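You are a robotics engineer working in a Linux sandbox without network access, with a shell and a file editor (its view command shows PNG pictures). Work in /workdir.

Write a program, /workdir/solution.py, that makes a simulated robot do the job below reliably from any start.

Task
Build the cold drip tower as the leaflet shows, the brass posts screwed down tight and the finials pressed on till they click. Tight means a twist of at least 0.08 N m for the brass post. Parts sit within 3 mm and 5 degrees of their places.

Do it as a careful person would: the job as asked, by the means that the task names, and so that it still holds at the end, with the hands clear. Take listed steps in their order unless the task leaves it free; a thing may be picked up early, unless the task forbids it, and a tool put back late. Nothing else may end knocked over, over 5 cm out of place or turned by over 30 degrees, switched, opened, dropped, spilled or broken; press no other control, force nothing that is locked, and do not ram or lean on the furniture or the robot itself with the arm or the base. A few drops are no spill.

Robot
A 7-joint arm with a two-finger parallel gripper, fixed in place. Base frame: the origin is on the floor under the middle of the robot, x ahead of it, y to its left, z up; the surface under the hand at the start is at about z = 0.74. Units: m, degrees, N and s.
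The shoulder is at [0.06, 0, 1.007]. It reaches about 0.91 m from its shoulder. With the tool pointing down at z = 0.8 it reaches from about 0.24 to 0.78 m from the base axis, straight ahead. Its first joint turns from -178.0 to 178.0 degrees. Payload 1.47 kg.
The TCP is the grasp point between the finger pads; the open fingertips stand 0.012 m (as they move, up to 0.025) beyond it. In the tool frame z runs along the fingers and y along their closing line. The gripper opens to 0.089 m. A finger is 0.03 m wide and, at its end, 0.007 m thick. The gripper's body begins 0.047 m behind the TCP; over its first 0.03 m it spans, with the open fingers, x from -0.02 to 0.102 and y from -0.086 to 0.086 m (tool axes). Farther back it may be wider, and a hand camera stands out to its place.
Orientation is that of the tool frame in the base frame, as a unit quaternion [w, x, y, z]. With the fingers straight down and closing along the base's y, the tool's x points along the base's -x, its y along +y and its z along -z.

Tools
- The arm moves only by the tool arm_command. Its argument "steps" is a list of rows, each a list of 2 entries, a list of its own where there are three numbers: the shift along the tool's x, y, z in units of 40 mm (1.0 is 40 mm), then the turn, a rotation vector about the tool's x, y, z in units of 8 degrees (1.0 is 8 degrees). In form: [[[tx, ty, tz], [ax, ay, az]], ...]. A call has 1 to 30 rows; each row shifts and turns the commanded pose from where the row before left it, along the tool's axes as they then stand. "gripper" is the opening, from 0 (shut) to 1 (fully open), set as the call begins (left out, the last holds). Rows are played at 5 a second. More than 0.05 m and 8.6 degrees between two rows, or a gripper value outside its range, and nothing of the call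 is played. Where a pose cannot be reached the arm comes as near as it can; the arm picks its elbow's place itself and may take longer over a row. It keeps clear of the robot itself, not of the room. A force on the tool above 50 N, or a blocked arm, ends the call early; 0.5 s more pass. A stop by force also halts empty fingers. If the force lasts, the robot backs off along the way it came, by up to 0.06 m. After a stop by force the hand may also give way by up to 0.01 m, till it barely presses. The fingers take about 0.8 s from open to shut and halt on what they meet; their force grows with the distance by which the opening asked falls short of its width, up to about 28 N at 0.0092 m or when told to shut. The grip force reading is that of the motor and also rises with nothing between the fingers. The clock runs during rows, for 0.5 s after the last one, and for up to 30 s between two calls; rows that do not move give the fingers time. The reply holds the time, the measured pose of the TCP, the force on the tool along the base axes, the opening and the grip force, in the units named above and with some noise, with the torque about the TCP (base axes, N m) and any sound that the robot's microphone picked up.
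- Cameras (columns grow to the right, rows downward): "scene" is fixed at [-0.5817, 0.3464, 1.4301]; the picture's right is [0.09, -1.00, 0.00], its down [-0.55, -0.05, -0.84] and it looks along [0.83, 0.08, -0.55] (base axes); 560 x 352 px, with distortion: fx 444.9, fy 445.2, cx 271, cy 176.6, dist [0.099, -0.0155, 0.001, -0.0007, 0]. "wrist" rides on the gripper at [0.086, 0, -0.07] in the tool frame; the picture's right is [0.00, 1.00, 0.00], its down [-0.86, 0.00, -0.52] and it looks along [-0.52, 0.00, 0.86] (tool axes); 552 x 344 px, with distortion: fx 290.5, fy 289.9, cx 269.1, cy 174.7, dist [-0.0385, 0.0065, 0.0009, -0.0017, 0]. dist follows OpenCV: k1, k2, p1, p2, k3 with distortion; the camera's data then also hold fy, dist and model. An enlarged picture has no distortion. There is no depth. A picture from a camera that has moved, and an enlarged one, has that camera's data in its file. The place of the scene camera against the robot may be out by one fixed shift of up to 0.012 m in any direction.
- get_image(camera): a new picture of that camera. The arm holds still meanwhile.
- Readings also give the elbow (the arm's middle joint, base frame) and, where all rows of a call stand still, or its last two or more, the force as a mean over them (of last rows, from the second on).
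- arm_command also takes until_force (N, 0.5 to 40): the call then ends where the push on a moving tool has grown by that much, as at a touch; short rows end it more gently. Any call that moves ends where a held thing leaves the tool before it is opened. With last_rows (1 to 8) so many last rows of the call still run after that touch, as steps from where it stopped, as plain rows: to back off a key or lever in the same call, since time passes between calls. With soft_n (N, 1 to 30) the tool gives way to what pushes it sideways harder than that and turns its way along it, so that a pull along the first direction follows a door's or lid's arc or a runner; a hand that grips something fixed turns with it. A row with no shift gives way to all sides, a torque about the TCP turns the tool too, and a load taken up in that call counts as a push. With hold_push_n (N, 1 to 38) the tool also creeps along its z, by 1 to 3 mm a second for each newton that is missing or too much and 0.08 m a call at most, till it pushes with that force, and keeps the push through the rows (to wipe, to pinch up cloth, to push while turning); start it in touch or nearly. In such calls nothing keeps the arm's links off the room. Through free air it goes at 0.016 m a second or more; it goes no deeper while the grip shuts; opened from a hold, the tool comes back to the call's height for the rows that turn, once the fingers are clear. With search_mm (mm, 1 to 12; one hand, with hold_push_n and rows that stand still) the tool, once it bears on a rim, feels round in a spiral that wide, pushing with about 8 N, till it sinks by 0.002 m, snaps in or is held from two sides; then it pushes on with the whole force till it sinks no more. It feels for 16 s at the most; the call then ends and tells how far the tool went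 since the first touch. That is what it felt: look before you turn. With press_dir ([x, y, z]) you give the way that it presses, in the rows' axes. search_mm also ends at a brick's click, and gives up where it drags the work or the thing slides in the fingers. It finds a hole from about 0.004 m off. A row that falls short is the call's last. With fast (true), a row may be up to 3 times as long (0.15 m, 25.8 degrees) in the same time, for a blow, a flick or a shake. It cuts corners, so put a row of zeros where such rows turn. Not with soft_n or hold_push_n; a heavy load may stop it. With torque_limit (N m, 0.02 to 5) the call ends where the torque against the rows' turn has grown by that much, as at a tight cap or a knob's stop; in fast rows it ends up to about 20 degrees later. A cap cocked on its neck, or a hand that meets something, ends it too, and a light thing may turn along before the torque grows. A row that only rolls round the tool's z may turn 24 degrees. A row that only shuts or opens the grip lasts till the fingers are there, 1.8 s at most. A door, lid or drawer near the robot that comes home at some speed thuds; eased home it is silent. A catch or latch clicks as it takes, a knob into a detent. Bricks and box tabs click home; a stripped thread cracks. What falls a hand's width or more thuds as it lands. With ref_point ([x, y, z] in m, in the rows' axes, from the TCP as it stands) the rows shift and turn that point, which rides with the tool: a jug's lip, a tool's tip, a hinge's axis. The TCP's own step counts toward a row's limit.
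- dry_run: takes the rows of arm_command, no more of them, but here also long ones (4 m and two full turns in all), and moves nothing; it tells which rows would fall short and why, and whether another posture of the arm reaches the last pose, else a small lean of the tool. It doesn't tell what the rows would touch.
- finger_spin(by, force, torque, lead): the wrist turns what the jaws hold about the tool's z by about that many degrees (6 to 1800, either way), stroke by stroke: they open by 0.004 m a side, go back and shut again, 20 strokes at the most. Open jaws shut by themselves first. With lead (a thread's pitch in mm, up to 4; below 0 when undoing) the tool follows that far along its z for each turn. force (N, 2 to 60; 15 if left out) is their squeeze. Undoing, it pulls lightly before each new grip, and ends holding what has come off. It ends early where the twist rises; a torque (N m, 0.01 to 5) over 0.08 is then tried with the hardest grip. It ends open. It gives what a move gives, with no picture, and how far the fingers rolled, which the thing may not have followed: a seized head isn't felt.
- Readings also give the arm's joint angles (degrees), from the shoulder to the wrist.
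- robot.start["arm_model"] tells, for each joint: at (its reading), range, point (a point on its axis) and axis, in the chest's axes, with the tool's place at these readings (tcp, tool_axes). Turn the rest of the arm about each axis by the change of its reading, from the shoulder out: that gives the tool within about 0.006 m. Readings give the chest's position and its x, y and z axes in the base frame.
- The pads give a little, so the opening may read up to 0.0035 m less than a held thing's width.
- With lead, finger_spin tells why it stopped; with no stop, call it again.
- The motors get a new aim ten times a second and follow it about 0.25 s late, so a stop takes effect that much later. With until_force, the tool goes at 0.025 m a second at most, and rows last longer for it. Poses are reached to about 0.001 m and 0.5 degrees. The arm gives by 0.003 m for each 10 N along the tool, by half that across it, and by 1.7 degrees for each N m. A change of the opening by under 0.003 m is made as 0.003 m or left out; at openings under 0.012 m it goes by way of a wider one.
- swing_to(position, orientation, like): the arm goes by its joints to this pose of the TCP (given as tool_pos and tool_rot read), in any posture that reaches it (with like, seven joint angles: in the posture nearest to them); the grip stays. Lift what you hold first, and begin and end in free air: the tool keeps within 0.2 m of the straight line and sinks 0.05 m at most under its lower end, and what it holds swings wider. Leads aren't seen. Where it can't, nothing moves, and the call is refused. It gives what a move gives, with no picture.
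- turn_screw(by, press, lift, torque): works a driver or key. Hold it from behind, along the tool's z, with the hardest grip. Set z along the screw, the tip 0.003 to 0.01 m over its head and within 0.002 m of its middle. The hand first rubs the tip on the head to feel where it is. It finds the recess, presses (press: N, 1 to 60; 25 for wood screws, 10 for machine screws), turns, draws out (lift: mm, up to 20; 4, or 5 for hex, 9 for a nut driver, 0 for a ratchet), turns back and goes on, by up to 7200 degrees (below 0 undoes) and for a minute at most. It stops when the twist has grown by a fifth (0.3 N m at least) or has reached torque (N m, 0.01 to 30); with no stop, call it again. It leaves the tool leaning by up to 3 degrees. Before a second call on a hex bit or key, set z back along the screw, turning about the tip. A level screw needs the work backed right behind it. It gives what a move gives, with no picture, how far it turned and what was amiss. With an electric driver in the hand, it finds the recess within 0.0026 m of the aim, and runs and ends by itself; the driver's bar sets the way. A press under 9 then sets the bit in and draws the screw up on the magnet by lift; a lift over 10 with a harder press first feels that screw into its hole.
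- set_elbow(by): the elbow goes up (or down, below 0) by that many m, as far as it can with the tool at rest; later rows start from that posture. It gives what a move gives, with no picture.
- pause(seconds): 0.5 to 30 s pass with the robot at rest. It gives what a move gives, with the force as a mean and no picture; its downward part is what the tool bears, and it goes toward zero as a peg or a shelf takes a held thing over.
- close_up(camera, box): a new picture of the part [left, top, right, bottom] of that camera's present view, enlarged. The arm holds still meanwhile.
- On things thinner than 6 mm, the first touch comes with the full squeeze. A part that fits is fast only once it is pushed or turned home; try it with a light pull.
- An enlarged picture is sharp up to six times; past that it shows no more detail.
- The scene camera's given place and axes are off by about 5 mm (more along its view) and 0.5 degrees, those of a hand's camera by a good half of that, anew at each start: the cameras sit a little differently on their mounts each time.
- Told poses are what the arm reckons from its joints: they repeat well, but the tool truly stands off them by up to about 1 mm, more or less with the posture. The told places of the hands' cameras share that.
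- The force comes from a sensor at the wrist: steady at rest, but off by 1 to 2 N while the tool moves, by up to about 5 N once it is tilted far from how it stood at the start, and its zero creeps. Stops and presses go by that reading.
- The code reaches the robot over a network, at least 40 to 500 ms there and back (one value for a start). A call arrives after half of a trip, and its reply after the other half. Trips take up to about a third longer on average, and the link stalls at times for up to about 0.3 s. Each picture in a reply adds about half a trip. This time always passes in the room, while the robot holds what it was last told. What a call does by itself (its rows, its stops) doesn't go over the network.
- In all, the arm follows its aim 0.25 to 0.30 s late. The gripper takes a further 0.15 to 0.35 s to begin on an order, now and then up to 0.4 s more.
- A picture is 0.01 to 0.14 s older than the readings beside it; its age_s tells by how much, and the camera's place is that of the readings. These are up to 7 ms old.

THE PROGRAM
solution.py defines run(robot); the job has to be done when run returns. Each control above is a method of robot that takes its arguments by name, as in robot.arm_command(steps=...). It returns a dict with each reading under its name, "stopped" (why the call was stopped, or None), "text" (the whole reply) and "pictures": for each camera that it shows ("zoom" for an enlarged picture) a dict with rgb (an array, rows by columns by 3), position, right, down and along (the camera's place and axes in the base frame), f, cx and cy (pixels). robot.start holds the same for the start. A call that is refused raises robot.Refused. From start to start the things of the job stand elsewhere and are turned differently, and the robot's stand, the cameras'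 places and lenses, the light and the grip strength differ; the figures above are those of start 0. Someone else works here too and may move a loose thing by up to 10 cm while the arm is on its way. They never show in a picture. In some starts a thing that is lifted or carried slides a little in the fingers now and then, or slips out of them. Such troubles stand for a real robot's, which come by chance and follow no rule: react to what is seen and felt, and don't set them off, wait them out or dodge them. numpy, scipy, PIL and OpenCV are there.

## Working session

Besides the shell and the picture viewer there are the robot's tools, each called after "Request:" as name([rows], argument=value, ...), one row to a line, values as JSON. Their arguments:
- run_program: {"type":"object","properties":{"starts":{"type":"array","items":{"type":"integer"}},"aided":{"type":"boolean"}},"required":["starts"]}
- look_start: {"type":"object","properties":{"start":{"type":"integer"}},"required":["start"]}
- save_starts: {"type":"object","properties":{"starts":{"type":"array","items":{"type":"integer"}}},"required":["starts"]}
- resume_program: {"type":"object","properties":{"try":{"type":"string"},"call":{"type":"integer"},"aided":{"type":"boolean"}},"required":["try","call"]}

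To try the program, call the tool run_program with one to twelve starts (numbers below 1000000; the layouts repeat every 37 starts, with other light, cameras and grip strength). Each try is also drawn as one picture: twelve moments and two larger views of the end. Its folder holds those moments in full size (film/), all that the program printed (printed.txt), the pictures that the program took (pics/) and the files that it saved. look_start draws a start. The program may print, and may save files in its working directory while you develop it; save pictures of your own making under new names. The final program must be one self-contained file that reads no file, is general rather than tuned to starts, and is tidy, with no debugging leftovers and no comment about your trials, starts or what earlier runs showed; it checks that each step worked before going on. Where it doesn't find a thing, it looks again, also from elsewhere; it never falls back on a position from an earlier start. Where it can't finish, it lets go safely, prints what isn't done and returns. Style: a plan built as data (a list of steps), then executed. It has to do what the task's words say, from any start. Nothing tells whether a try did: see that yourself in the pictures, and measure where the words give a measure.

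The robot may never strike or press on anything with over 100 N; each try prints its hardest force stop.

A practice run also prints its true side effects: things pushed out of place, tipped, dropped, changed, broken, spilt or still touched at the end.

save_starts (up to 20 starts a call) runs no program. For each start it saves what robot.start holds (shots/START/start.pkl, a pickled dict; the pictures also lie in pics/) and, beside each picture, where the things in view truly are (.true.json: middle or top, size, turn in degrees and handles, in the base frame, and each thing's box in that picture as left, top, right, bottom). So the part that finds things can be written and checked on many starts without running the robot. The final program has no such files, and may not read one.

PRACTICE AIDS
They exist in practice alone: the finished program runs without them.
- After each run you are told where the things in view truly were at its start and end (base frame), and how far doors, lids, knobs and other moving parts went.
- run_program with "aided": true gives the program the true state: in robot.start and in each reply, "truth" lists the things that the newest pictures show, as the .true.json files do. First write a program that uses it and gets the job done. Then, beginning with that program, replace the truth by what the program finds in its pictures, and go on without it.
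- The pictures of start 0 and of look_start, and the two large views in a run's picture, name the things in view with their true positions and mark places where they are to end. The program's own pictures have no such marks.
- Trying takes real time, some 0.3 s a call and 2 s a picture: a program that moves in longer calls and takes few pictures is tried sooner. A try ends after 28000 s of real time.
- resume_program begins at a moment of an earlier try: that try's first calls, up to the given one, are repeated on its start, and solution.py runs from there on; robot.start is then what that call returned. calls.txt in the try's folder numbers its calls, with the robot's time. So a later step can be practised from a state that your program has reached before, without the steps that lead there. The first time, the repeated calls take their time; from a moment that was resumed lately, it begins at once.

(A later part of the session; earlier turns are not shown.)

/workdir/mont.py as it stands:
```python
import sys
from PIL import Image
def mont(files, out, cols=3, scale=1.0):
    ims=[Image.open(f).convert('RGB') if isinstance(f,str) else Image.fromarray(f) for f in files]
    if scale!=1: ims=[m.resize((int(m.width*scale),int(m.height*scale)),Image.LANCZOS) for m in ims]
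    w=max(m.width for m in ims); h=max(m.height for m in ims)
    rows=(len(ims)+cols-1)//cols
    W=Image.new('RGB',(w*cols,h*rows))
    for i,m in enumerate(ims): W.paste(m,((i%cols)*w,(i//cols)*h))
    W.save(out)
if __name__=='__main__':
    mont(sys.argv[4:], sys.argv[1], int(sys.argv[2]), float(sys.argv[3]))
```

```bash
cd /workdir && ls && ls dev runs && cat dev/lib0.py dev/lib1.py dev/e5.py
```

```text
dev
mont.py
pics
runs
shots
solution.py
start0
dev:
e1.py
e2.py
e3.py
e4.py
e5.py
lib0.py
lib1.py
meas.py
show.py

runs:
002_start0
003_start0
004_start0
005_start0
006_start0
007_start0
008_start0
009_start0
import numpy as np, pickle, time
from scipy.spatial.transform import Rotation as Rot
np.set_printoptions(precision=4, suppress=True, linewidth=200)
def q2R(q): return Rot.from_quat([q[1],q[2],q[3],q[0]]).as_matrix()
def R2q(R):
    q=Rot.from_matrix(R).as_quat(); return [float(q[3]),float(q[0]),float(q[1]),float(q[2])]
def Rz(a): return Rot.from_euler('z',a,degrees=True).as_matrix()
def Ry(a): return Rot.from_euler('y',a,degrees=True).as_matrix()
def Rx(a): return Rot.from_euler('x',a,degrees=True).as_matrix()
def down(az,pitch=0):
    """tool x (camera side) toward azimuth az; pitch>0 leans the fingers toward the camera side"""
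    return Rz(az)@np.diag([1.,-1,-1])@Ry(pitch)
CAM=np.array([0.0866,0,-0.0704])
class A:
    def __init__(s,robot):
        s.r=robot; s.take(robot.start); s.shots=[]
    def take(s,r):
        s.last=r
        if 'tool_pos' in r:
            s.p=np.array(r['tool_pos']); s.R=q2R(r['tool_rot']); s.st=r
        return r
    def rows(s,p,R,step=0.045,astep=8.0,p0=None,R0=None):
        p0=s.p if p0 is None else p0; R0=s.R if R0 is None else R0
        rv=Rot.from_matrix(R0.T@R).as_rotvec()
        n=max(1,int(np.ceil(np.linalg.norm(p-p0)/step)),int(np.ceil(np.degrees(np.linalg.norm(rv))/astep)))
        out=[]
        for i in range(n):
            Ri=R0@Rot.from_rotvec(rv*i/n).as_matrix()
            out.append([(Ri.T@(p-p0)/n/0.04).tolist(),(np.degrees(rv)/n/8).tolist()])
        return out
    def go(s,p,R=None,step=0.045,v=True,**k):
        p=np.array(p,float); R=s.R if R is None else R
        rows=s.rows(p,R,step)
        t=time.time()
        for i in range(0,len(rows),30):
            r=s.take(s.r.arm_command(steps=rows[i:i+30],**k))
            if r['stopped']: break
        if v: print('go',p,'err',(s.p-p)*1000,np.degrees(Rot.from_matrix(R.T@s.R).as_rotvec()),'F',r['force'],'T',r['ft_torque'],'op',r['opening'],r['finger_force'],'stop',r['stopped'],'t',r['t'],round(time.time()-t,1),r['joint angles'],[k for k in r if k not in s.r.start],list(r.get('pictures',{})))
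        return r
    def grip(s,w,n=1):
        r=s.take(s.r.arm_command(steps=[[[0,0,0],[0,0,0]]]*n,gripper=float(np.clip(w/0.089,0,1))))
        print('grip',w,r['opening'],r['finger_force'],r['force'],r['tool_pos'],r['t'])
        return r
    def swing(s,p,R,like=None,v=True):
        k={} if like is None else {'like':list(like)}
        r=s.take(s.r.swing_to(position=[float(x) for x in p],orientation=R2q(R),**k))
        if v: print("swing",like and np.round(like),p,'err',(s.p-p)*1000,r['joint angles'],r['stopped'],r['t'])
        return r
    def pic(s,name,cam='wrist'):
        t=time.time()
        r=s.r.get_image(camera=cam); p=r['pictures'][cam]
        s.shots.append(dict(name=name,pic=p,p=s.p,R=s.R,truth=r.get('truth'),op=s.st['opening'])); s.wp=p
        return p
    def zoom(s,name,P,rad,cam='wrist',p=None):
        if p is None:
            c=s.p+s.R@CAM; ax=s.R@np.array([[0,1,0],[-.856,0,-.517],[-.517,0,.856]]).T; f,cx,cy=290.5,269.1,174.7
        else:
            c=p['position']; ax=np.array([p['right'],p['down'],p['along']]).T; f,cx,cy=p['f'],p['cx'],p['cy']
        d=(np.array(P)-c)@ax; u=cx+f*d[0]/d[2]; v=cy+f*d[1]/d[2]; h=max(f*rad/d[2],29)
        box=[int(max(0,u-h*1.6)),int(max(0,v-h)),int(min(551,u+h*1.6)),int(min(343,v+h))]
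        r=s.r.close_up(camera=cam,box=box); p=r['pictures']['zoom']
        s.shots.append(dict(name=name,pic=p,p=s.p,R=s.R,truth=r.get('truth'),box=box,op=s.st['opening']))
        return p
    def view(s,P,az,slant,dist):
        """camera looks at P from azimuth az, slant degrees from the vertical"""
        R=down(az,31.1-slant)
        al=R@np.array([-.517,0,.856])
        return np.array(P)-al*dist-R@CAM,R
    def save(s,n='shots.pkl'): pickle.dump(s.shots,open(n,'wb'))
class Kin:
    def __init__(self, start):
        m = start["arm_model"]
        o, A = np.array(start["chest position"]), np.array(start["chest axes"]).T
        self.q0 = np.radians(m["at"])
        self.lo, self.hi = np.radians(m["range"]).T
        self.points = np.array(m["point"]) @ A.T + o
        ax = np.array(m["axis"]) @ A.T
        self.axes = ax / np.linalg.norm(ax, axis=1, keepdims=True)
        self.K = np.array([np.cross(np.eye(3), a) for a in self.axes])
        self.p0, self.R0 = A @ m["tcp"] + o, Rot.from_matrix(A @ np.array(m["tool_axes"]).T).as_matrix()
    def fk(self, q):
        d = np.atleast_2d(q) - self.q0
        R, t = np.tile(np.eye(3), (len(d), 1, 1)), np.zeros((len(d), 3))
        pts, axes = [], []
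        for i, K in enumerate(self.K):
            pts.append(R @ self.points[i] + t); axes.append(R @ self.axes[i])
            a = d[:, i, None, None]
            R = R @ (np.eye(3) + np.sin(a) * K + (1 - np.cos(a)) * (K @ K))
            t = pts[-1] - R @ self.points[i]
        return R @ self.p0 + t, R @ self.R0, np.stack(pts, 1), np.stack(axes, 1)
    def ik(self, p, R):
        p, R = np.reshape(p, (-1, 3)), np.reshape(R, (-1, 3, 3))
        wrist = p - 0.2 * R[:, :, 2] - self.points[0]
        q = np.tile(np.radians([0., 15, 0, 100, 0, 65, 0]), (len(p), 1))
        q[:, 0] = np.arctan2(wrist[:, 1], wrist[:, 0])
        free = [0, 1, 3, 4, 5]
        for _ in range(40):
            tp, tR, pts, ax = self.fk(q)
            z = tR[:, :, 2]
            e = np.hstack([p - tp, 0.3 * (R[:, :, 2] - z)])
            J = np.concatenate([np.cross(ax, tp[:, None] - pts), 0.3 * np.cross(ax, z[:, None])], 2)[:, free]
            dq = np.linalg.solve(J @ J.transpose(0, 2, 1) + 2e-4 * np.eye(5), J @ e[..., None])[..., 0]
            q[:, free] += dq / np.maximum(1, np.abs(dq).max(1, keepdims=True) / 0.35)
            q = np.clip(q, self.lo + 0.08, self.hi - 0.08); q[:,3]=np.maximum(q[:,3],np.radians(24))
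            if np.abs(dq).max() < 1e-4: break
        tp, tR, _, _ = self.fk(q)
        q[:, 6] = np.arctan2((tR[:, :, 1] * R[:, :, 0]).sum(1), (tR[:, :, 0] * R[:, :, 0]).sum(1))
        ok = (np.linalg.norm(p - tp, axis=1) < 0.001) & (np.linalg.norm(R[:, :, 2] - tR[:, :, 2], axis=1) < 0.005) & (np.abs(q[:, 6]) < self.hi[6] - 0.08)
        return q, ok
def travel(a,p,R,h=0.98,v=False):
    k=a.kin
    p=np.array(p,float)
    q,ok=k.ik([p,[p[0],p[1],max(h,p[2])]],[R,R])
    if not ok[0]: print('no ik',p,np.degrees(q[0])); return False
    if a.p[2]<h-0.005: a.go([a.p[0],a.p[1],h],v=False)
    a.swing(np.array([p[0],p[1],max(h,p[2])]) if ok[1] else p+[0,0,0.05],R,np.degrees(q[1] if ok[1] else q[0]).tolist(),v)
    a.go(p,R,v=v); return True
Z=[[0,0,0],[0,0,0]]
def show(tag,r):
    skip=('stopped','text','truth','pictures','tool_rot','chest position','chest axes','elbow',"joints allow a turn about the tool's z of")
    print(tag,r['stopped'],{k:v for k,v in r.items() if k not in skip})
def cmd(a,tag,**k):
    r=a.take(a.r.arm_command(**k)); show(tag,r); return r
def fine(a,p,R=None):
    R=a.R if R is None else R
    a.go(p,R,v=False); a.take(a.r.pause(seconds=0.5)); a.go(p,R,v=False); a.take(a.r.pause(seconds=0.5))
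def lower(a,d,f,tag='lower',step=0.003):
    n=int(np.ceil(d/step)); return cmd(a,tag,steps=[[(a.R.T@[0,0,-d/n/0.04]).tolist(),[0,0,0]]]*n,until_force=f)
def truth(a,name):
    r=a.r.get_image(camera='scene'); print('  truth',[(t['name'],t['centre'],t['yaw'],t['tilt']) for t in r['truth'] if name in t['name']])
def travel(a,p,R,h=0.98,v=False):
    k=a.kin; p=np.array(p,float); top=np.array([p[0],p[1],max(h,p[2])])
    q,ok=k.ik([p,top],[R,R])
    if not ok[0]: print('no ik',p,np.degrees(q[0])); raise SystemExit
    if a.p[2]<h-0.005: a.go([a.p[0],a.p[1],h],v=False)
    q0=np.radians(a.st['joint angles']); q1=q[1]
    P,Rs,_,_=k.fk(np.linspace(q0,q1,50))
    n=int(max(np.linalg.norm(np.diff(P,axis=0),axis=1).max()*49/0.043,np.degrees((Rot.from_matrix(Rs[:-1]).inv()*Rot.from_matrix(Rs[1:])).magnitude().max())*49/7.5))+1
    P,Rs,_,_=k.fk(np.linspace(q0,q1,n+1)); rows=[]
    for i in range(n): rows+=a.rows(P[i+1],Rs[i+1],p0=P[i],R0=Rs[i])
    for i in range(0,len(rows),30):
        r=a.take(a.r.arm_command(steps=rows[i:i+30]))
        if r['stopped']: print('STOP',r['stopped'])
    a.go(p,R,v=v)
    d=np.array(a.st['joint angles'])-np.degrees(q[0])
    if np.abs(d).max()>15 or np.linalg.norm(a.p-p)>0.003: print('  posture',a.st['joint angles'],np.round(np.degrees(q[0])),a.p-p)
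    return True
def show(tag,r):
    ex={k:v for k,v in r.items() if k not in ('stopped','text','truth','pictures','tool_rot','chest position','chest axes','elbow',"joints allow a turn about the tool's z of",'t','joint angles','ft_torque','finger_force') and not k.startswith('stopped in')}
    print(tag,(r['stopped'] or '')[:70],*[f'{k}={v}' for k,v in ex.items()])
def tip(w): return 0.0126+np.sqrt(0.055**2-(0.035465-(0.0887-w)/2)**2)-0.042039
def truth(a,name):
    r=a.r.get_image(camera='scene'); print('  truth',[(t['centre'],t['yaw'],t['tilt']) for t in r['truth'] if name in t['name']])
def grip(a,w,n=4): return a.take(a.r.arm_command(steps=[Z]*n,gripper=float(np.clip(w/0.089,0,1))))
def run(robot):
    a=A(robot); a.kin=Kin(robot.start)
    B=np.array([0.3539,0.3681,0.]); ST=[B+0.062*np.array([np.cos(t),np.sin(t),0]) for t in np.radians([45,165,285])]
    up=lambda z:np.array([0,0,z])
    def pp(name,xy,z0,zg,w,az,dst,z1,az1,h,depth,push=0,spin=False,off=0):
        R=down(az); R1=down(az1); dz=zg+tip(w)
        P=np.array([*xy,z0+dz])-R[:,0]*off; Q=dst+up(z1+dz)-R1[:,0]*off
        grip(a,min(w+0.022,0.089)); travel(a,P+up(0.05),R,h=h); fine(a,P); r=grip(a,0,5); a.go(P+up(0.03),step=0.01,v=False); a.go([P[0],P[1],h],v=False); print(name,'held',a.st['opening'],a.st['force']); a.pic(name+'_held')
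        travel(a,Q+up(depth+0.01),R1,h=h); fine(a,Q+up(depth+0.003)); a.pic(name+'_over')
        lower(a,depth+0.006,5); print('   left mm',np.round((a.p-Q)*1000,1))
        if push: cmd(a,'push',steps=[Z]*8,hold_push_n=push); print('   left mm',np.round((a.p-Q)*1000,1))
        if spin: show('spin',a.take(robot.finger_spin(by=1800,lead=1.25,torque=0.12,force=20)))
        grip(a,min(w+0.012,0.089)); a.go(a.p+up(0.06),a.R,v=False); a.pic(name+'_done'); truth(a,name.split('_')[0])
    try:
        a.go(a.p+up(0.05),v=False)
        show('elbow',a.take(robot.set_elbow(by=0.2))); print(a.st['joint angles'])
        h=np.radians(-29); ax=np.array([np.cos(h)*np.sin(np.radians(85)),np.sin(h)*np.sin(np.radians(85)),np.cos(np.radians(85))])
        foot=np.array([0.188,0.425,0.7505])-ax*0.0145
        R=down(151); P=foot+ax*0.0215; P[2]=0.742+tip(0.02)
        grip(a,0.036); travel(a,P+up(0.04),R,h=1.1); fine(a,P); a.zoom('f_pre_over',foot+ax*0.0145,0.025); grip(a,0,5); a.zoom('f_grip_over',foot+ax*0.0145,0.025); a.go(P+up(0.03),step=0.01,v=False); print(a.st['opening']); truth(a,'finial')
        fl=R.T@(foot-P); al=R.T@ax; print(fl,al)
        a.zoom('f_lift_over',a.p+a.R@(fl+al*0.0145),0.025)
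        R0=Rot.align_vectors([[0,0,1]],[al])[0].as_matrix(); best=[]
        for az in range(0,360,15):
            R1=Rz(az)@R0; Q=ST[1]+up(0.981)-R1@fl; q,ok=a.kin.ik([Q+up(0.02)],[R1])
            if ok[0]: print(az,np.round(R1[:,2],2),np.round(np.degrees(q[0]))); best.append((R1[:,2]@(ST[1]-B)/0.062,az))
        az=min(best)[1]; print('az',az); R1=Rz(az)@R0; Q=ST[1]+up(0.981)-R1@fl
        a.go([0.15,0.45,1.15],v=False)
        travel(a,Q+up(0.04),R1,h=1.15); fine(a,Q+up(0.016),R1); a.zoom('f_over',ST[1]+up(0.995),0.03); truth(a,'finial')
        lower(a,0.018,4); print('   left mm',np.round((a.p-Q)*1000,1)); a.zoom('f_on_over',ST[1]+up(0.995),0.03); truth(a,'finial')
        grip(a,0.036); truth(a,'finial'); a.go(a.p-a.R[:,2]*0.04+up(0.03),v=False); grip(a,0)
        T=ST[1]+up(1.010+tip(0)); travel(a,T+up(0.02),down(100),h=1.15); fine(a,T+up(0.012)); a.zoom('f_press_over',ST[1]+up(0.995),0.03)
        lower(a,0.015,3); print('   left mm',np.round((a.p-T)*1000,1))
        for f in (10,20,30,38):
            r=cmd(a,'push',steps=[Z]*8,hold_push_n=f); print('   left mm',np.round((a.p-T)*1000,1)); truth(a,'finial')
        a.go(a.p+up(0.05),v=False); a.zoom('f_done',ST[1]+up(0.995),0.03); a.go([0.2,0.38,1.1],v=False)
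        pp('valve',(0.174,0.32),0.74,0.030,0.038,150,B,0.952,105,1.09,0.03,push=10)
        pp('water',(-0.033,0.657),0.74,0.045,0.058,150,B,0.991,105,1.1,0.012,push=10)
        pp('lid',(0.005,0.508),0.74,0.015,0.020,150,B,1.054,105,1.14,0.007,push=5)
    finally:
        a.save()
```

View /workdir/start0/pics/000_scene.png

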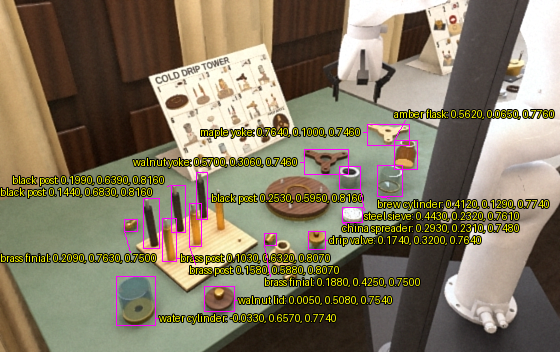

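Request:
resume_program(try="009_start0", call=360, aided=true)

```text
start 0: the program crashed; ended at 720 s after 50 calls; force stops 1, the hardest at 56 N; side effects: none; picture: runs/010_start0/film.png
truly, at the start (base frame, m): black post middle [0.144, 0.683, 0.816], turned -39.0 degrees; black post middle [0.199, 0.639, 0.816], turned -39.0 degrees; black post middle [0.253, 0.595, 0.816], turned -39.0 degrees; walnut yoke middle [0.57, 0.306, 0.746], turned -31.0 degrees; maple yoke middle [0.764, 0.1, 0.746], turned -36.0 degrees; amber flask middle [0.562, 0.065, 0.776], turned -99.0 degrees; brew cylinder middle [0.412, 0.129, 0.774], turned 85.0 degrees; steel sieve middle [0.443, 0.232, 0.761], turned 5.0 degrees; china spreader middle [0.293, 0.231, 0.748], turned -95.0 degrees; drip valve middle [0.174, 0.32, 0.764], turned 13.0 degrees; water cylinder middle [-0.033, 0.657, 0.774], turned -159.0 degrees; walnut lid middle [0.005, 0.508, 0.754], turned -109.0 degrees; brass post middle [0.103, 0.632, 0.807], turned -39.0 degrees; brass finial middle [0.209, 0.763, 0.75], turned -90.0 degrees; brass post middle [0.158, 0.588, 0.807], turned -39.0 degrees; brass finial middle [0.188, 0.425, 0.75], turned -136.0 degrees
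truly, at the end (base frame, m): black post middle [0.159, 0.675, 0.816], turned -40.0 degrees; black post middle [0.213, 0.63, 0.816], turned -40.0 degrees; black post middle [0.198, 0.554, 0.761], turned 101.0 degrees; walnut yoke middle [0.57, 0.306, 0.746], turned -31.0 degrees; maple yoke middle [0.764, 0.1, 0.746], turned -36.0 degrees; amber flask middle [0.562, 0.065, 0.776], turned -99.0 degrees; brew cylinder middle [0.412, 0.129, 0.774], turned 85.0 degrees; steel sieve middle [0.443, 0.232, 0.761], turned 5.0 degrees; china spreader middle [0.293, 0.231, 0.748], turned -95.0 degrees; drip valve middle [0.174, 0.32, 0.764], turned 13.0 degrees; water cylinder middle [-0.033, 0.657, 0.774], turned -159.0 degrees; walnut lid middle [0.005, 0.508, 0.754], turned -109.0 degrees; brass post middle [0.4, 0.401, 0.82], turned 180.0 degrees; brass finial middle [0.209, 0.763, 0.75], turned -90.0 degrees; brass post middle [0.295, 0.38, 0.82], turned -121.0 degrees; brass finial middle [0.274, 0.496, 0.75], turned -170.0 degrees
101. -46.] [-0.0003 -0.0003 -0.0009]
  truth [([0.209, 0.763, 0.75], -90.0, 85), ([0.301, 0.382, 1.012], 165.0, 6)]
lower  tool_pos=[0.2785, 0.3884, 1.0013] force=[0.0, 0.2, -0.6] opening=0.0204 stops so far=1, the hardest at 56 N
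   left mm [ 0.3  0.  -2.6]
  truth [([0.209, 0.763, 0.75], -90.0, 85), ([0.302, 0.382, 0.994], 165.0, 6)]
  truth [([0.209, 0.763, 0.75], -90.0, 85), ([0.28, 0.495, 0.75], 179.0, 83)]
  posture [110.5, -9.5, -48.0, 109.2, -7.3, 77.0, -35.8] [ 59.  -6.   0. 109.  -0.  77. -41.] [ 0.0006 -0.0008  0.0002]
lower  tool_pos=[0.2942, 0.3844, 1.0318] force=[-0.2, -0.1, 0.2] opening=0.0 stops so far=1, the hardest at 56 N
   left mm [ 0.2  0.3 -3. ]
push  tool_pos=[0.2948, 0.384, 0.9987] force=[0.0, 0.3, -0.1] mean force=[-0.06, 0.26, -0.14] opening=0.0 stops so far=1, the hardest at 56 N
   left mm [  0.8  -0.1 -36.1]
  truth [([0.209, 0.763, 0.75], -90.0, 85), ([0.274, 0.496, 0.75], -170.0, 82)]
push  tool_pos=[0.295, 0.3841, 0.9503] force=[-0.1, 0.0, 0.1] mean force=[0.07, 0.48, -0.12] opening=0.0 stops so far=1, the hardest at 56 N
   left mm [  1.   -0.  -84.5]
  truth [([0.209, 0.763, 0.75], -90.0, 85), ([0.274, 0.496, 0.75], -170.0, 82)]
push  tool_pos=[0.2947, 0.3842, 0.9029] force=[-0.1, 0.0, -0.1] mean force=[-0.05, 0.49, -0.2] opening=0.0 stops so far=1, the hardest at 56 N
   left mm [   0.7    0.1 -131.9]
  truth [([0.209, 0.763, 0.75], -90.0, 85), ([0.274, 0.496, 0.75], -170.0, 82)]
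push  tool_pos=[0.2951, 0.3844, 0.8997] force=[-9.8, -15.5, 37.8] mean force=[-7.77, -12.4, 30.29] opening=0.0 stops so far=1, the hardest at 56 N
   left mm [   1.1    0.3 -135.1]
  truth [([0.209, 0.763, 0.75], -90.0, 85), ([0.274, 0.496, 0.75], -170.0, 82)]
Traceback (most recent call last):
  File "solution.py", line 190, in run
    a.go(a.p+up(0.05),v=False); a.zoom('f_done',ST[1]+up(0.995),0.03); a.go([0.2,0.38,1.1],v=False)
                                ~~~~~~^^^^^^^^^^^^^^^^^^^^^^^^^^^^^^^
  File "solution.py", line 61, in zoom
    r=s.r.close_up(camera=cam,box=box); p=r['pictures']['zoom']
Refused: 396 is not a number from 0 to 344
```

```bash
cd /workdir && cat runs/010_start0/printed.txt | cut -c1-260 | head -70; ls runs/010_start0; head -30 runs/010_start0/calls.txt; wc -l runs/010_start0/calls.txt runs/009_start0/calls.txt
```

```text
elbow  tool_pos=[0.4767, 0.1515, 1.2911] force=[-0.4, -0.2, -0.3] opening=0.0381 out of reach, approached as far as the arm can=row 1 stops so far=1, the hardest at 56 N
[176.5, -30.4, -103.3, 26.4, -45.6, 136.5, -127.4]
  posture [119.7, 15.1, -47.1, 133.3, 18.0, 37.6, -91.6] [ 72.  10.   0. 134.   0.  36. -79.] [0.0005 0.0012 0.0007]
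0.0204
  truth [([0.209, 0.763, 0.75], -90.0, 85), ([0.185, 0.414, 0.759], -140.0, 90)]
[0.0214 0.     0.0183] [-0.9962  0.     -0.0872]
0 [ 1.   -0.   -0.09] [ 94.  -1.   0. 139. -84.  89. -42.]
15 [ 0.96  0.26 -0.09] [ 90. -14.   0. 152. -98.  76. -42.]
30 [ 0.86  0.5  -0.09] [  81.  -25.    0.  161. -117.   60.  -39.]
45 [ 0.7   0.7  -0.09] [  67.  -32.    0.  164. -145.   41.  -25.]
75 [ 0.26  0.96 -0.09] [ 48. -32.   0. 164. 139.  44.  29.]
90 [ 0.    1.   -0.09] [ 34. -23.   0. 160. 113.  63.  40.]
105 [-0.26  0.96 -0.09] [ 26. -11.   0. 150.  95.  79.  42.]
120 [-0.5   0.86 -0.09] [ 23.   1.   0. 136.  82.  91.  43.]
135 [-0.7   0.7  -0.09] [ 24.  12.   0. 122.  71. 102.  43.]
150 [-0.86  0.5  -0.09] [ 26.  23.   0. 106.  63. 112.  44.]
165 [-0.96  0.26 -0.09] [ 30.  34.   0.  88.  57. 123.  45.]
180 [-1.    0.   -0.09] [ 34.  46.   0.  68.  52. 136.  46.]
195 [-0.96 -0.26 -0.09] [ 38.  63.   0.  41.  53. 151.  51.]
285 [ 0.26 -0.96 -0.09] [ 80.  59.   0.  47. -52. 147. -50.]
300 [ 0.5  -0.86 -0.09] [ 84.  44.   0.  72. -53. 133. -46.]
315 [ 0.7  -0.7  -0.09] [ 88.  32.   0.  92. -58. 121. -45.]
330 [ 0.86 -0.5  -0.09] [ 92.  21.   0. 109. -64. 110. -44.]
345 [ 0.96 -0.26 -0.09] [ 94.  10.   0. 124. -73. 100. -43.]
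az 345
  posture [124.9, 9.5, -32.4, 124.3, -70.5, 96.5, -46.8] [ 94.   8.   0. 124. -73. 101. -46.] [-0.0003 -0.0003 -0.0009]
  truth [([0.209, 0.763, 0.75], -90.0, 85), ([0.301, 0.382, 1.012], 165.0, 6)]
lower  tool_pos=[0.2785, 0.3884, 1.0013] force=[0.0, 0.2, -0.6] opening=0.0204 stops so far=1, the hardest at 56 N
   left mm [ 0.3  0.  -2.6]
  truth [([0.209, 0.763, 0.75], -90.0, 85), ([0.302, 0.382, 0.994], 165.0, 6)]
  truth [([0.209, 0.763, 0.75], -90.0, 85), ([0.28, 0.495, 0.75], 179.0, 83)]
  posture [110.5, -9.5, -48.0, 109.2, -7.3, 77.0, -35.8] [ 59.  -6.   0. 109.  -0.  77. -41.] [ 0.0006 -0.0008  0.0002]
lower  tool_pos=[0.2942, 0.3844, 1.0318] force=[-0.2, -0.1, 0.2] opening=0.0 stops so far=1, the hardest at 56 N
   left mm [ 0.2  0.3 -3. ]
push  tool_pos=[0.2948, 0.384, 0.9987] force=[0.0, 0.3, -0.1] mean force=[-0.06, 0.26, -0.14] opening=0.0 stops so far=1, the hardest at 56 N
   left mm [  0.8  -0.1 -36.1]
  truth [([0.209, 0.763, 0.75], -90.0, 85), ([0.274, 0.496, 0.75], -170.0, 82)]
push  tool_pos=[0.295, 0.3841, 0.9503] force=[-0.1, 0.0, 0.1] mean force=[0.07, 0.48, -0.12] opening=0.0 stops so far=1, the hardest at 56 N
   left mm [  1.   -0.  -84.5]
  truth [([0.209, 0.763, 0.75], -90.0, 85), ([0.274, 0.496, 0.75], -170.0, 82)]
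push  tool_pos=[0.2947, 0.3842, 0.9029] force=[-0.1, 0.0, -0.1] mean force=[-0.05, 0.49, -0.2] opening=0.0 stops so far=1, the hardest at 56 N
   left mm [   0.7    0.1 -131.9]
  truth [([0.209, 0.763, 0.75], -90.0, 85), ([0.274, 0.496, 0.75], -170.0, 82)]
push  tool_pos=[0.2951, 0.3844, 0.8997] force=[-9.8, -15.5, 37.8] mean force=[-7.77, -12.4, 30.29] opening=0.0 stops so far=1, the hardest at 56 N
   left mm [   1.1    0.3 -135.1]
  truth [([0.209, 0.763, 0.75], -90.0, 85), ([0.274, 0.496, 0.75], -170.0, 82)]
Traceback (most recent call last):
  File "solution.py", line 190, in run
    a.go(a.p+up(0.05),v=False); a.zoom('f_done',ST[1]+up(0.995),0.03); a.go([0.2,0.38,1.1],v=False)
                                ~~~~~~^^^^^^^^^^^^^^^^^^^^^^^^^^^^^^^
  File "solution.py", line 61, in zoom
    r=s.r.close_up(camera=cam,box=box); p=r['pictures']['zoom']
Refused: 396 is not a number from 0 to 344
calls.txt
film
film.png
pics
printed.txt
shots.pkl
solution.py
1 1.6 s swing_to
2 2.8 s arm_command
3 4.0 s pause
4 4.2 s close_up
5 5.4 s arm_command
6 7.4 s swing_to
7 8.3 s arm_command
8 9.5 s pause
9 9.7 s close_up
10 12.0 s swing_to
11 13.3 s arm_command
12 14.5 s pause
13 14.7 s close_up
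14 16.1 s arm_command
15 18.0 s swing_to
16 18.9 s arm_command
17 20.1 s pause
18 20.3 s close_up
19 22.5 s swing_to
20 23.6 s arm_command
21 24.8 s pause
22 25.0 s close_up
23 26.2 s arm_command
24 28.3 s swing_to
25 29.6 s arm_command
26 30.8 s pause
27 31.0 s close_up
28 32.4 s arm_command
29 38.5 s swing_to
30 40.0 s arm_command
  409 runs/010_start0/calls.txt
  362 runs/009_start0/calls.txt
  771 total
```

View /workdir/runs/010_start0/film.png

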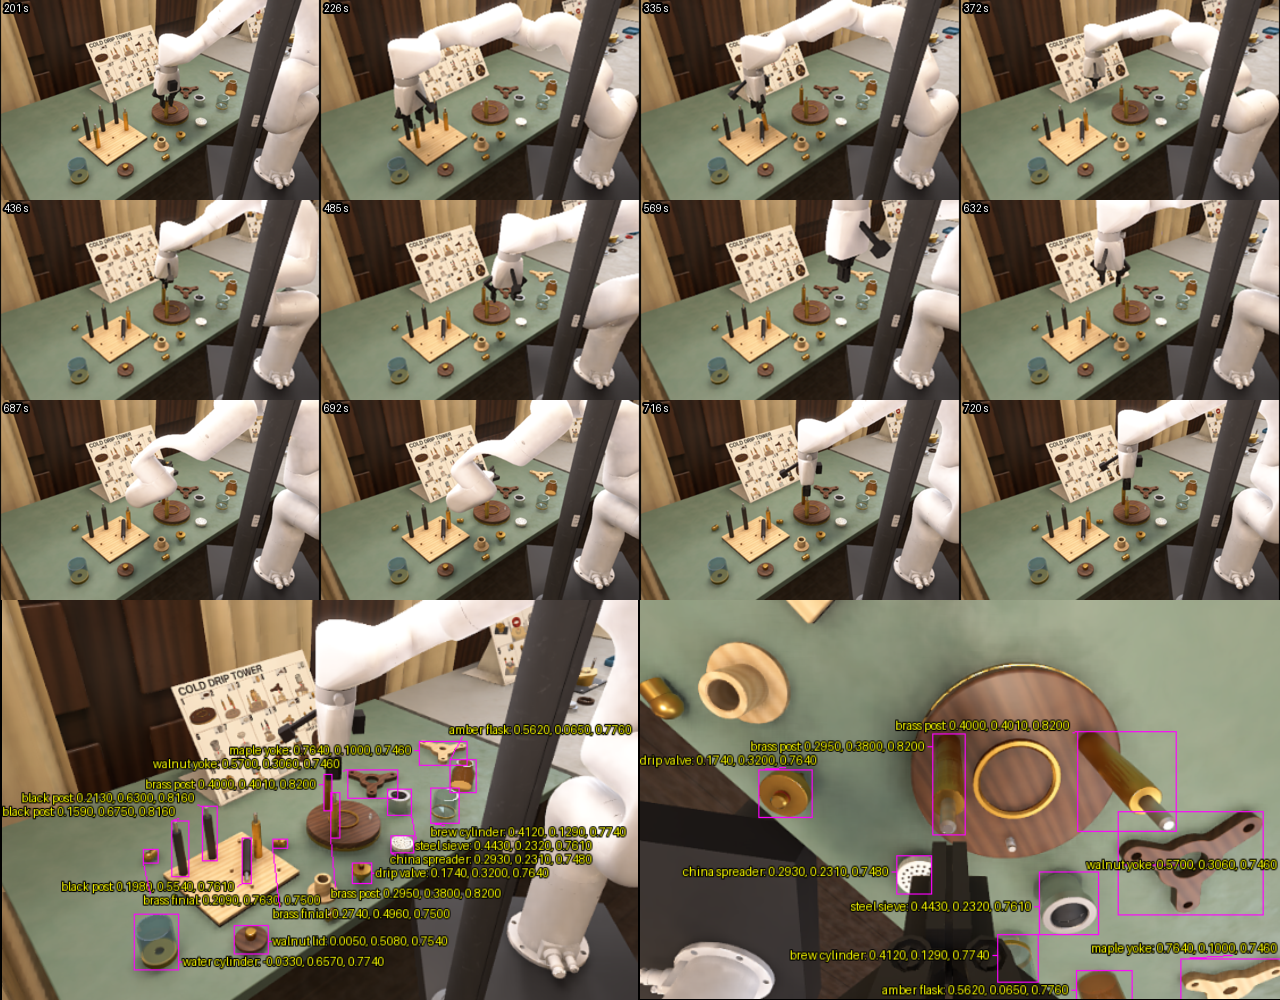

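```bash
cd /workdir && cat dev/show.py; python3 dev/show.py runs/010_start0 'f_' 3 0.8; tail -52 runs/010_start0/calls.txt | head -30
```

```text
import sys,pickle,re,cv2,numpy as np
sys.path.insert(0,'/workdir')
from mont import mont
S=pickle.load(open(sys.argv[1]+'/shots.pkl','rb'))
ims=[]
for i,s in enumerate(S):
    if re.search(sys.argv[2],s['name']):
        m=s['pic']['rgb'].copy(); cv2.putText(m,f"{i} {s['name']}",(3,14),0,0.5,(255,255,0),1); ims.append(m)
mont(ims,'/tmp/a.png',int(sys.argv[3]),float(sys.argv[4]))
358 653.1 s arm_command
359 655.4 s arm_command
360 656.7 s arm_command
361 657.6 s arm_command
362 658.6 s set_elbow
363 660.1 s arm_command
364 664.4 s arm_command
365 666.5 s arm_command
366 667.4 s arm_command
367 668.6 s pause
368 669.5 s arm_command
369 670.7 s pause
370 670.9 s close_up
371 673.3 s arm_command
372 673.5 s close_up
373 674.9 s arm_command
374 675.1 s get_image
375 675.4 s close_up
376 678.1 s arm_command
377 681.2 s arm_command
378 682.5 s arm_command
379 683.4 s arm_command
380 684.6 s pause
381 685.5 s arm_command
382 686.7 s pause
383 686.9 s close_up
384 687.2 s get_image
385 689.2 s arm_command
386 689.4 s close_up
387 689.7 s get_image
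```

View /tmp/a.png

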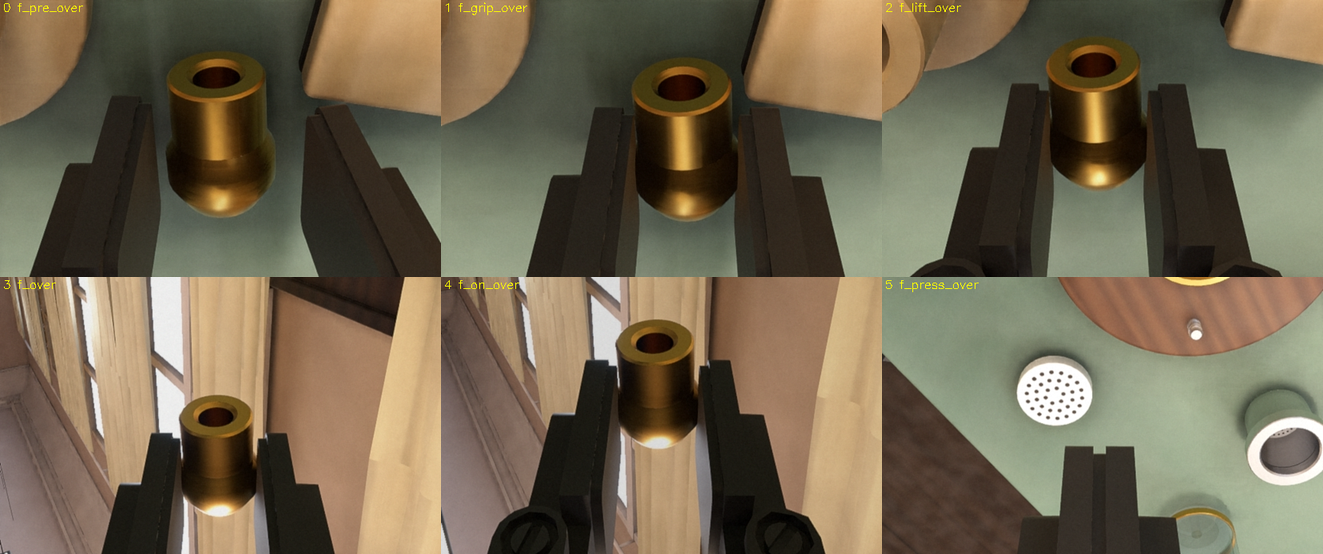

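```bash
cd /workdir && python3 -c "
import pickle,numpy as np
np.set_printoptions(precision=4,suppress=True)
S=pickle.load(open('runs/010_start0/shots.pkl','rb'))
for s in S:
    print(s['name'],s['p'],s['R'][:,2],s['R'][:,0],s['op'],[(t['name'],t['centre'],t['tilt']) for t in (s['truth'] or []) if 'fin' in t['name']])
"; tail -12 runs/009_start0/calls.txt; grep -n "" runs/009_start0/calls.txt | awk 'NR%20==0' | head -20;  grep -n "" runs/010_start0/calls.txt | awk 'NR%20==0' | head -20
```

```text
f_pre_over [0.1953 0.4263 0.7726] [-0.0002  0.0228 -0.9997] [-0.8709  0.4913  0.0114] 0.0372 [('brass finial', [0.209, 0.763, 0.75], 85), ('brass finial', [0.188, 0.425, 0.75], 85)]
f_grip_over [0.1963 0.4263 0.7752] [ 0.0015  0.0058 -1.    ] [-0.874   0.4859  0.0015] 0.0204 [('brass finial', [0.209, 0.763, 0.75], 85), ('brass finial', [0.191, 0.428, 0.75], 90)]
f_lift_over [0.1902 0.4132 0.7842] [-0.0036 -0.0218 -0.9998] [-0.875   0.4841 -0.0074] 0.0204 [('brass finial', [0.209, 0.763, 0.75], 85), ('brass finial', [0.185, 0.414, 0.759], 90)]
f_over [0.2781 0.3889 1.0196] [ 0.9618 -0.2586 -0.0895] [-0.0869  0.0215 -0.996 ] 0.0204 [('brass finial', [0.209, 0.763, 0.75], 85), ('brass finial', [0.301, 0.382, 1.012], 6)]
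f_on_over [0.2785 0.3884 1.0013] [ 0.9618 -0.2586 -0.0895] [-0.0869  0.0215 -0.996 ] 0.0204 [('brass finial', [0.209, 0.763, 0.75], 85), ('brass finial', [0.302, 0.382, 0.994], 6)]
f_press_over [0.294  0.3841 1.0472] [ 0.0026  0.0031 -1.    ] [-0.1788  0.9839  0.0026] 0.0 [('brass finial', [0.209, 0.763, 0.75], 85), ('brass finial', [0.274, 0.496, 0.75], 82)]
351 717.7 s arm_command
352 719.4 s arm_command
353 720.4 s arm_command
354 721.6 s pause
355 722.5 s arm_command
356 723.6 s pause
357 723.8 s get_image
358 727.0 s arm_command
359 728.9 s arm_command
360 730.0 s arm_command
361 730.2 s get_image
362 730.5 s get_image
20:20 23.6 s arm_command
40:40 57.7 s arm_command
60:60 91.8 s close_up
80:80 117.6 s arm_command
100:100 232.4 s arm_command
120:120 330.6 s arm_command
140:140 421.6 s get_image
160:160 449.1 s get_image
180:180 476.9 s arm_command
200:200 503.7 s arm_command
220:220 528.2 s arm_command
240:240 554.1 s arm_command
260:260 580.7 s get_image
280:280 609.6 s pause
300:300 639.6 s arm_command
320:320 666.7 s arm_command
340:340 696.1 s arm_command
360:360 730.0 s arm_command
20:20 23.6 s arm_command
40:40 57.7 s arm_command
60:60 91.8 s close_up
80:80 117.6 s arm_command
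100:100 232.4 s arm_command
120:120 330.4 s arm_command
140:140 355.9 s get_image
160:160 384.0 s get_image
180:180 409.6 s arm_command
200:200 437.6 s arm_command
220:220 462.5 s arm_command
240:240 490.2 s arm_command
260:260 516.8 s get_image
280:280 545.6 s pause
300:300 572.6 s arm_command
320:320 596.5 s arm_command
340:340 624.7 s arm_command
360:360 656.7 s arm_command
380:380 684.6 s pause
400:400 707.9 s arm_command
```

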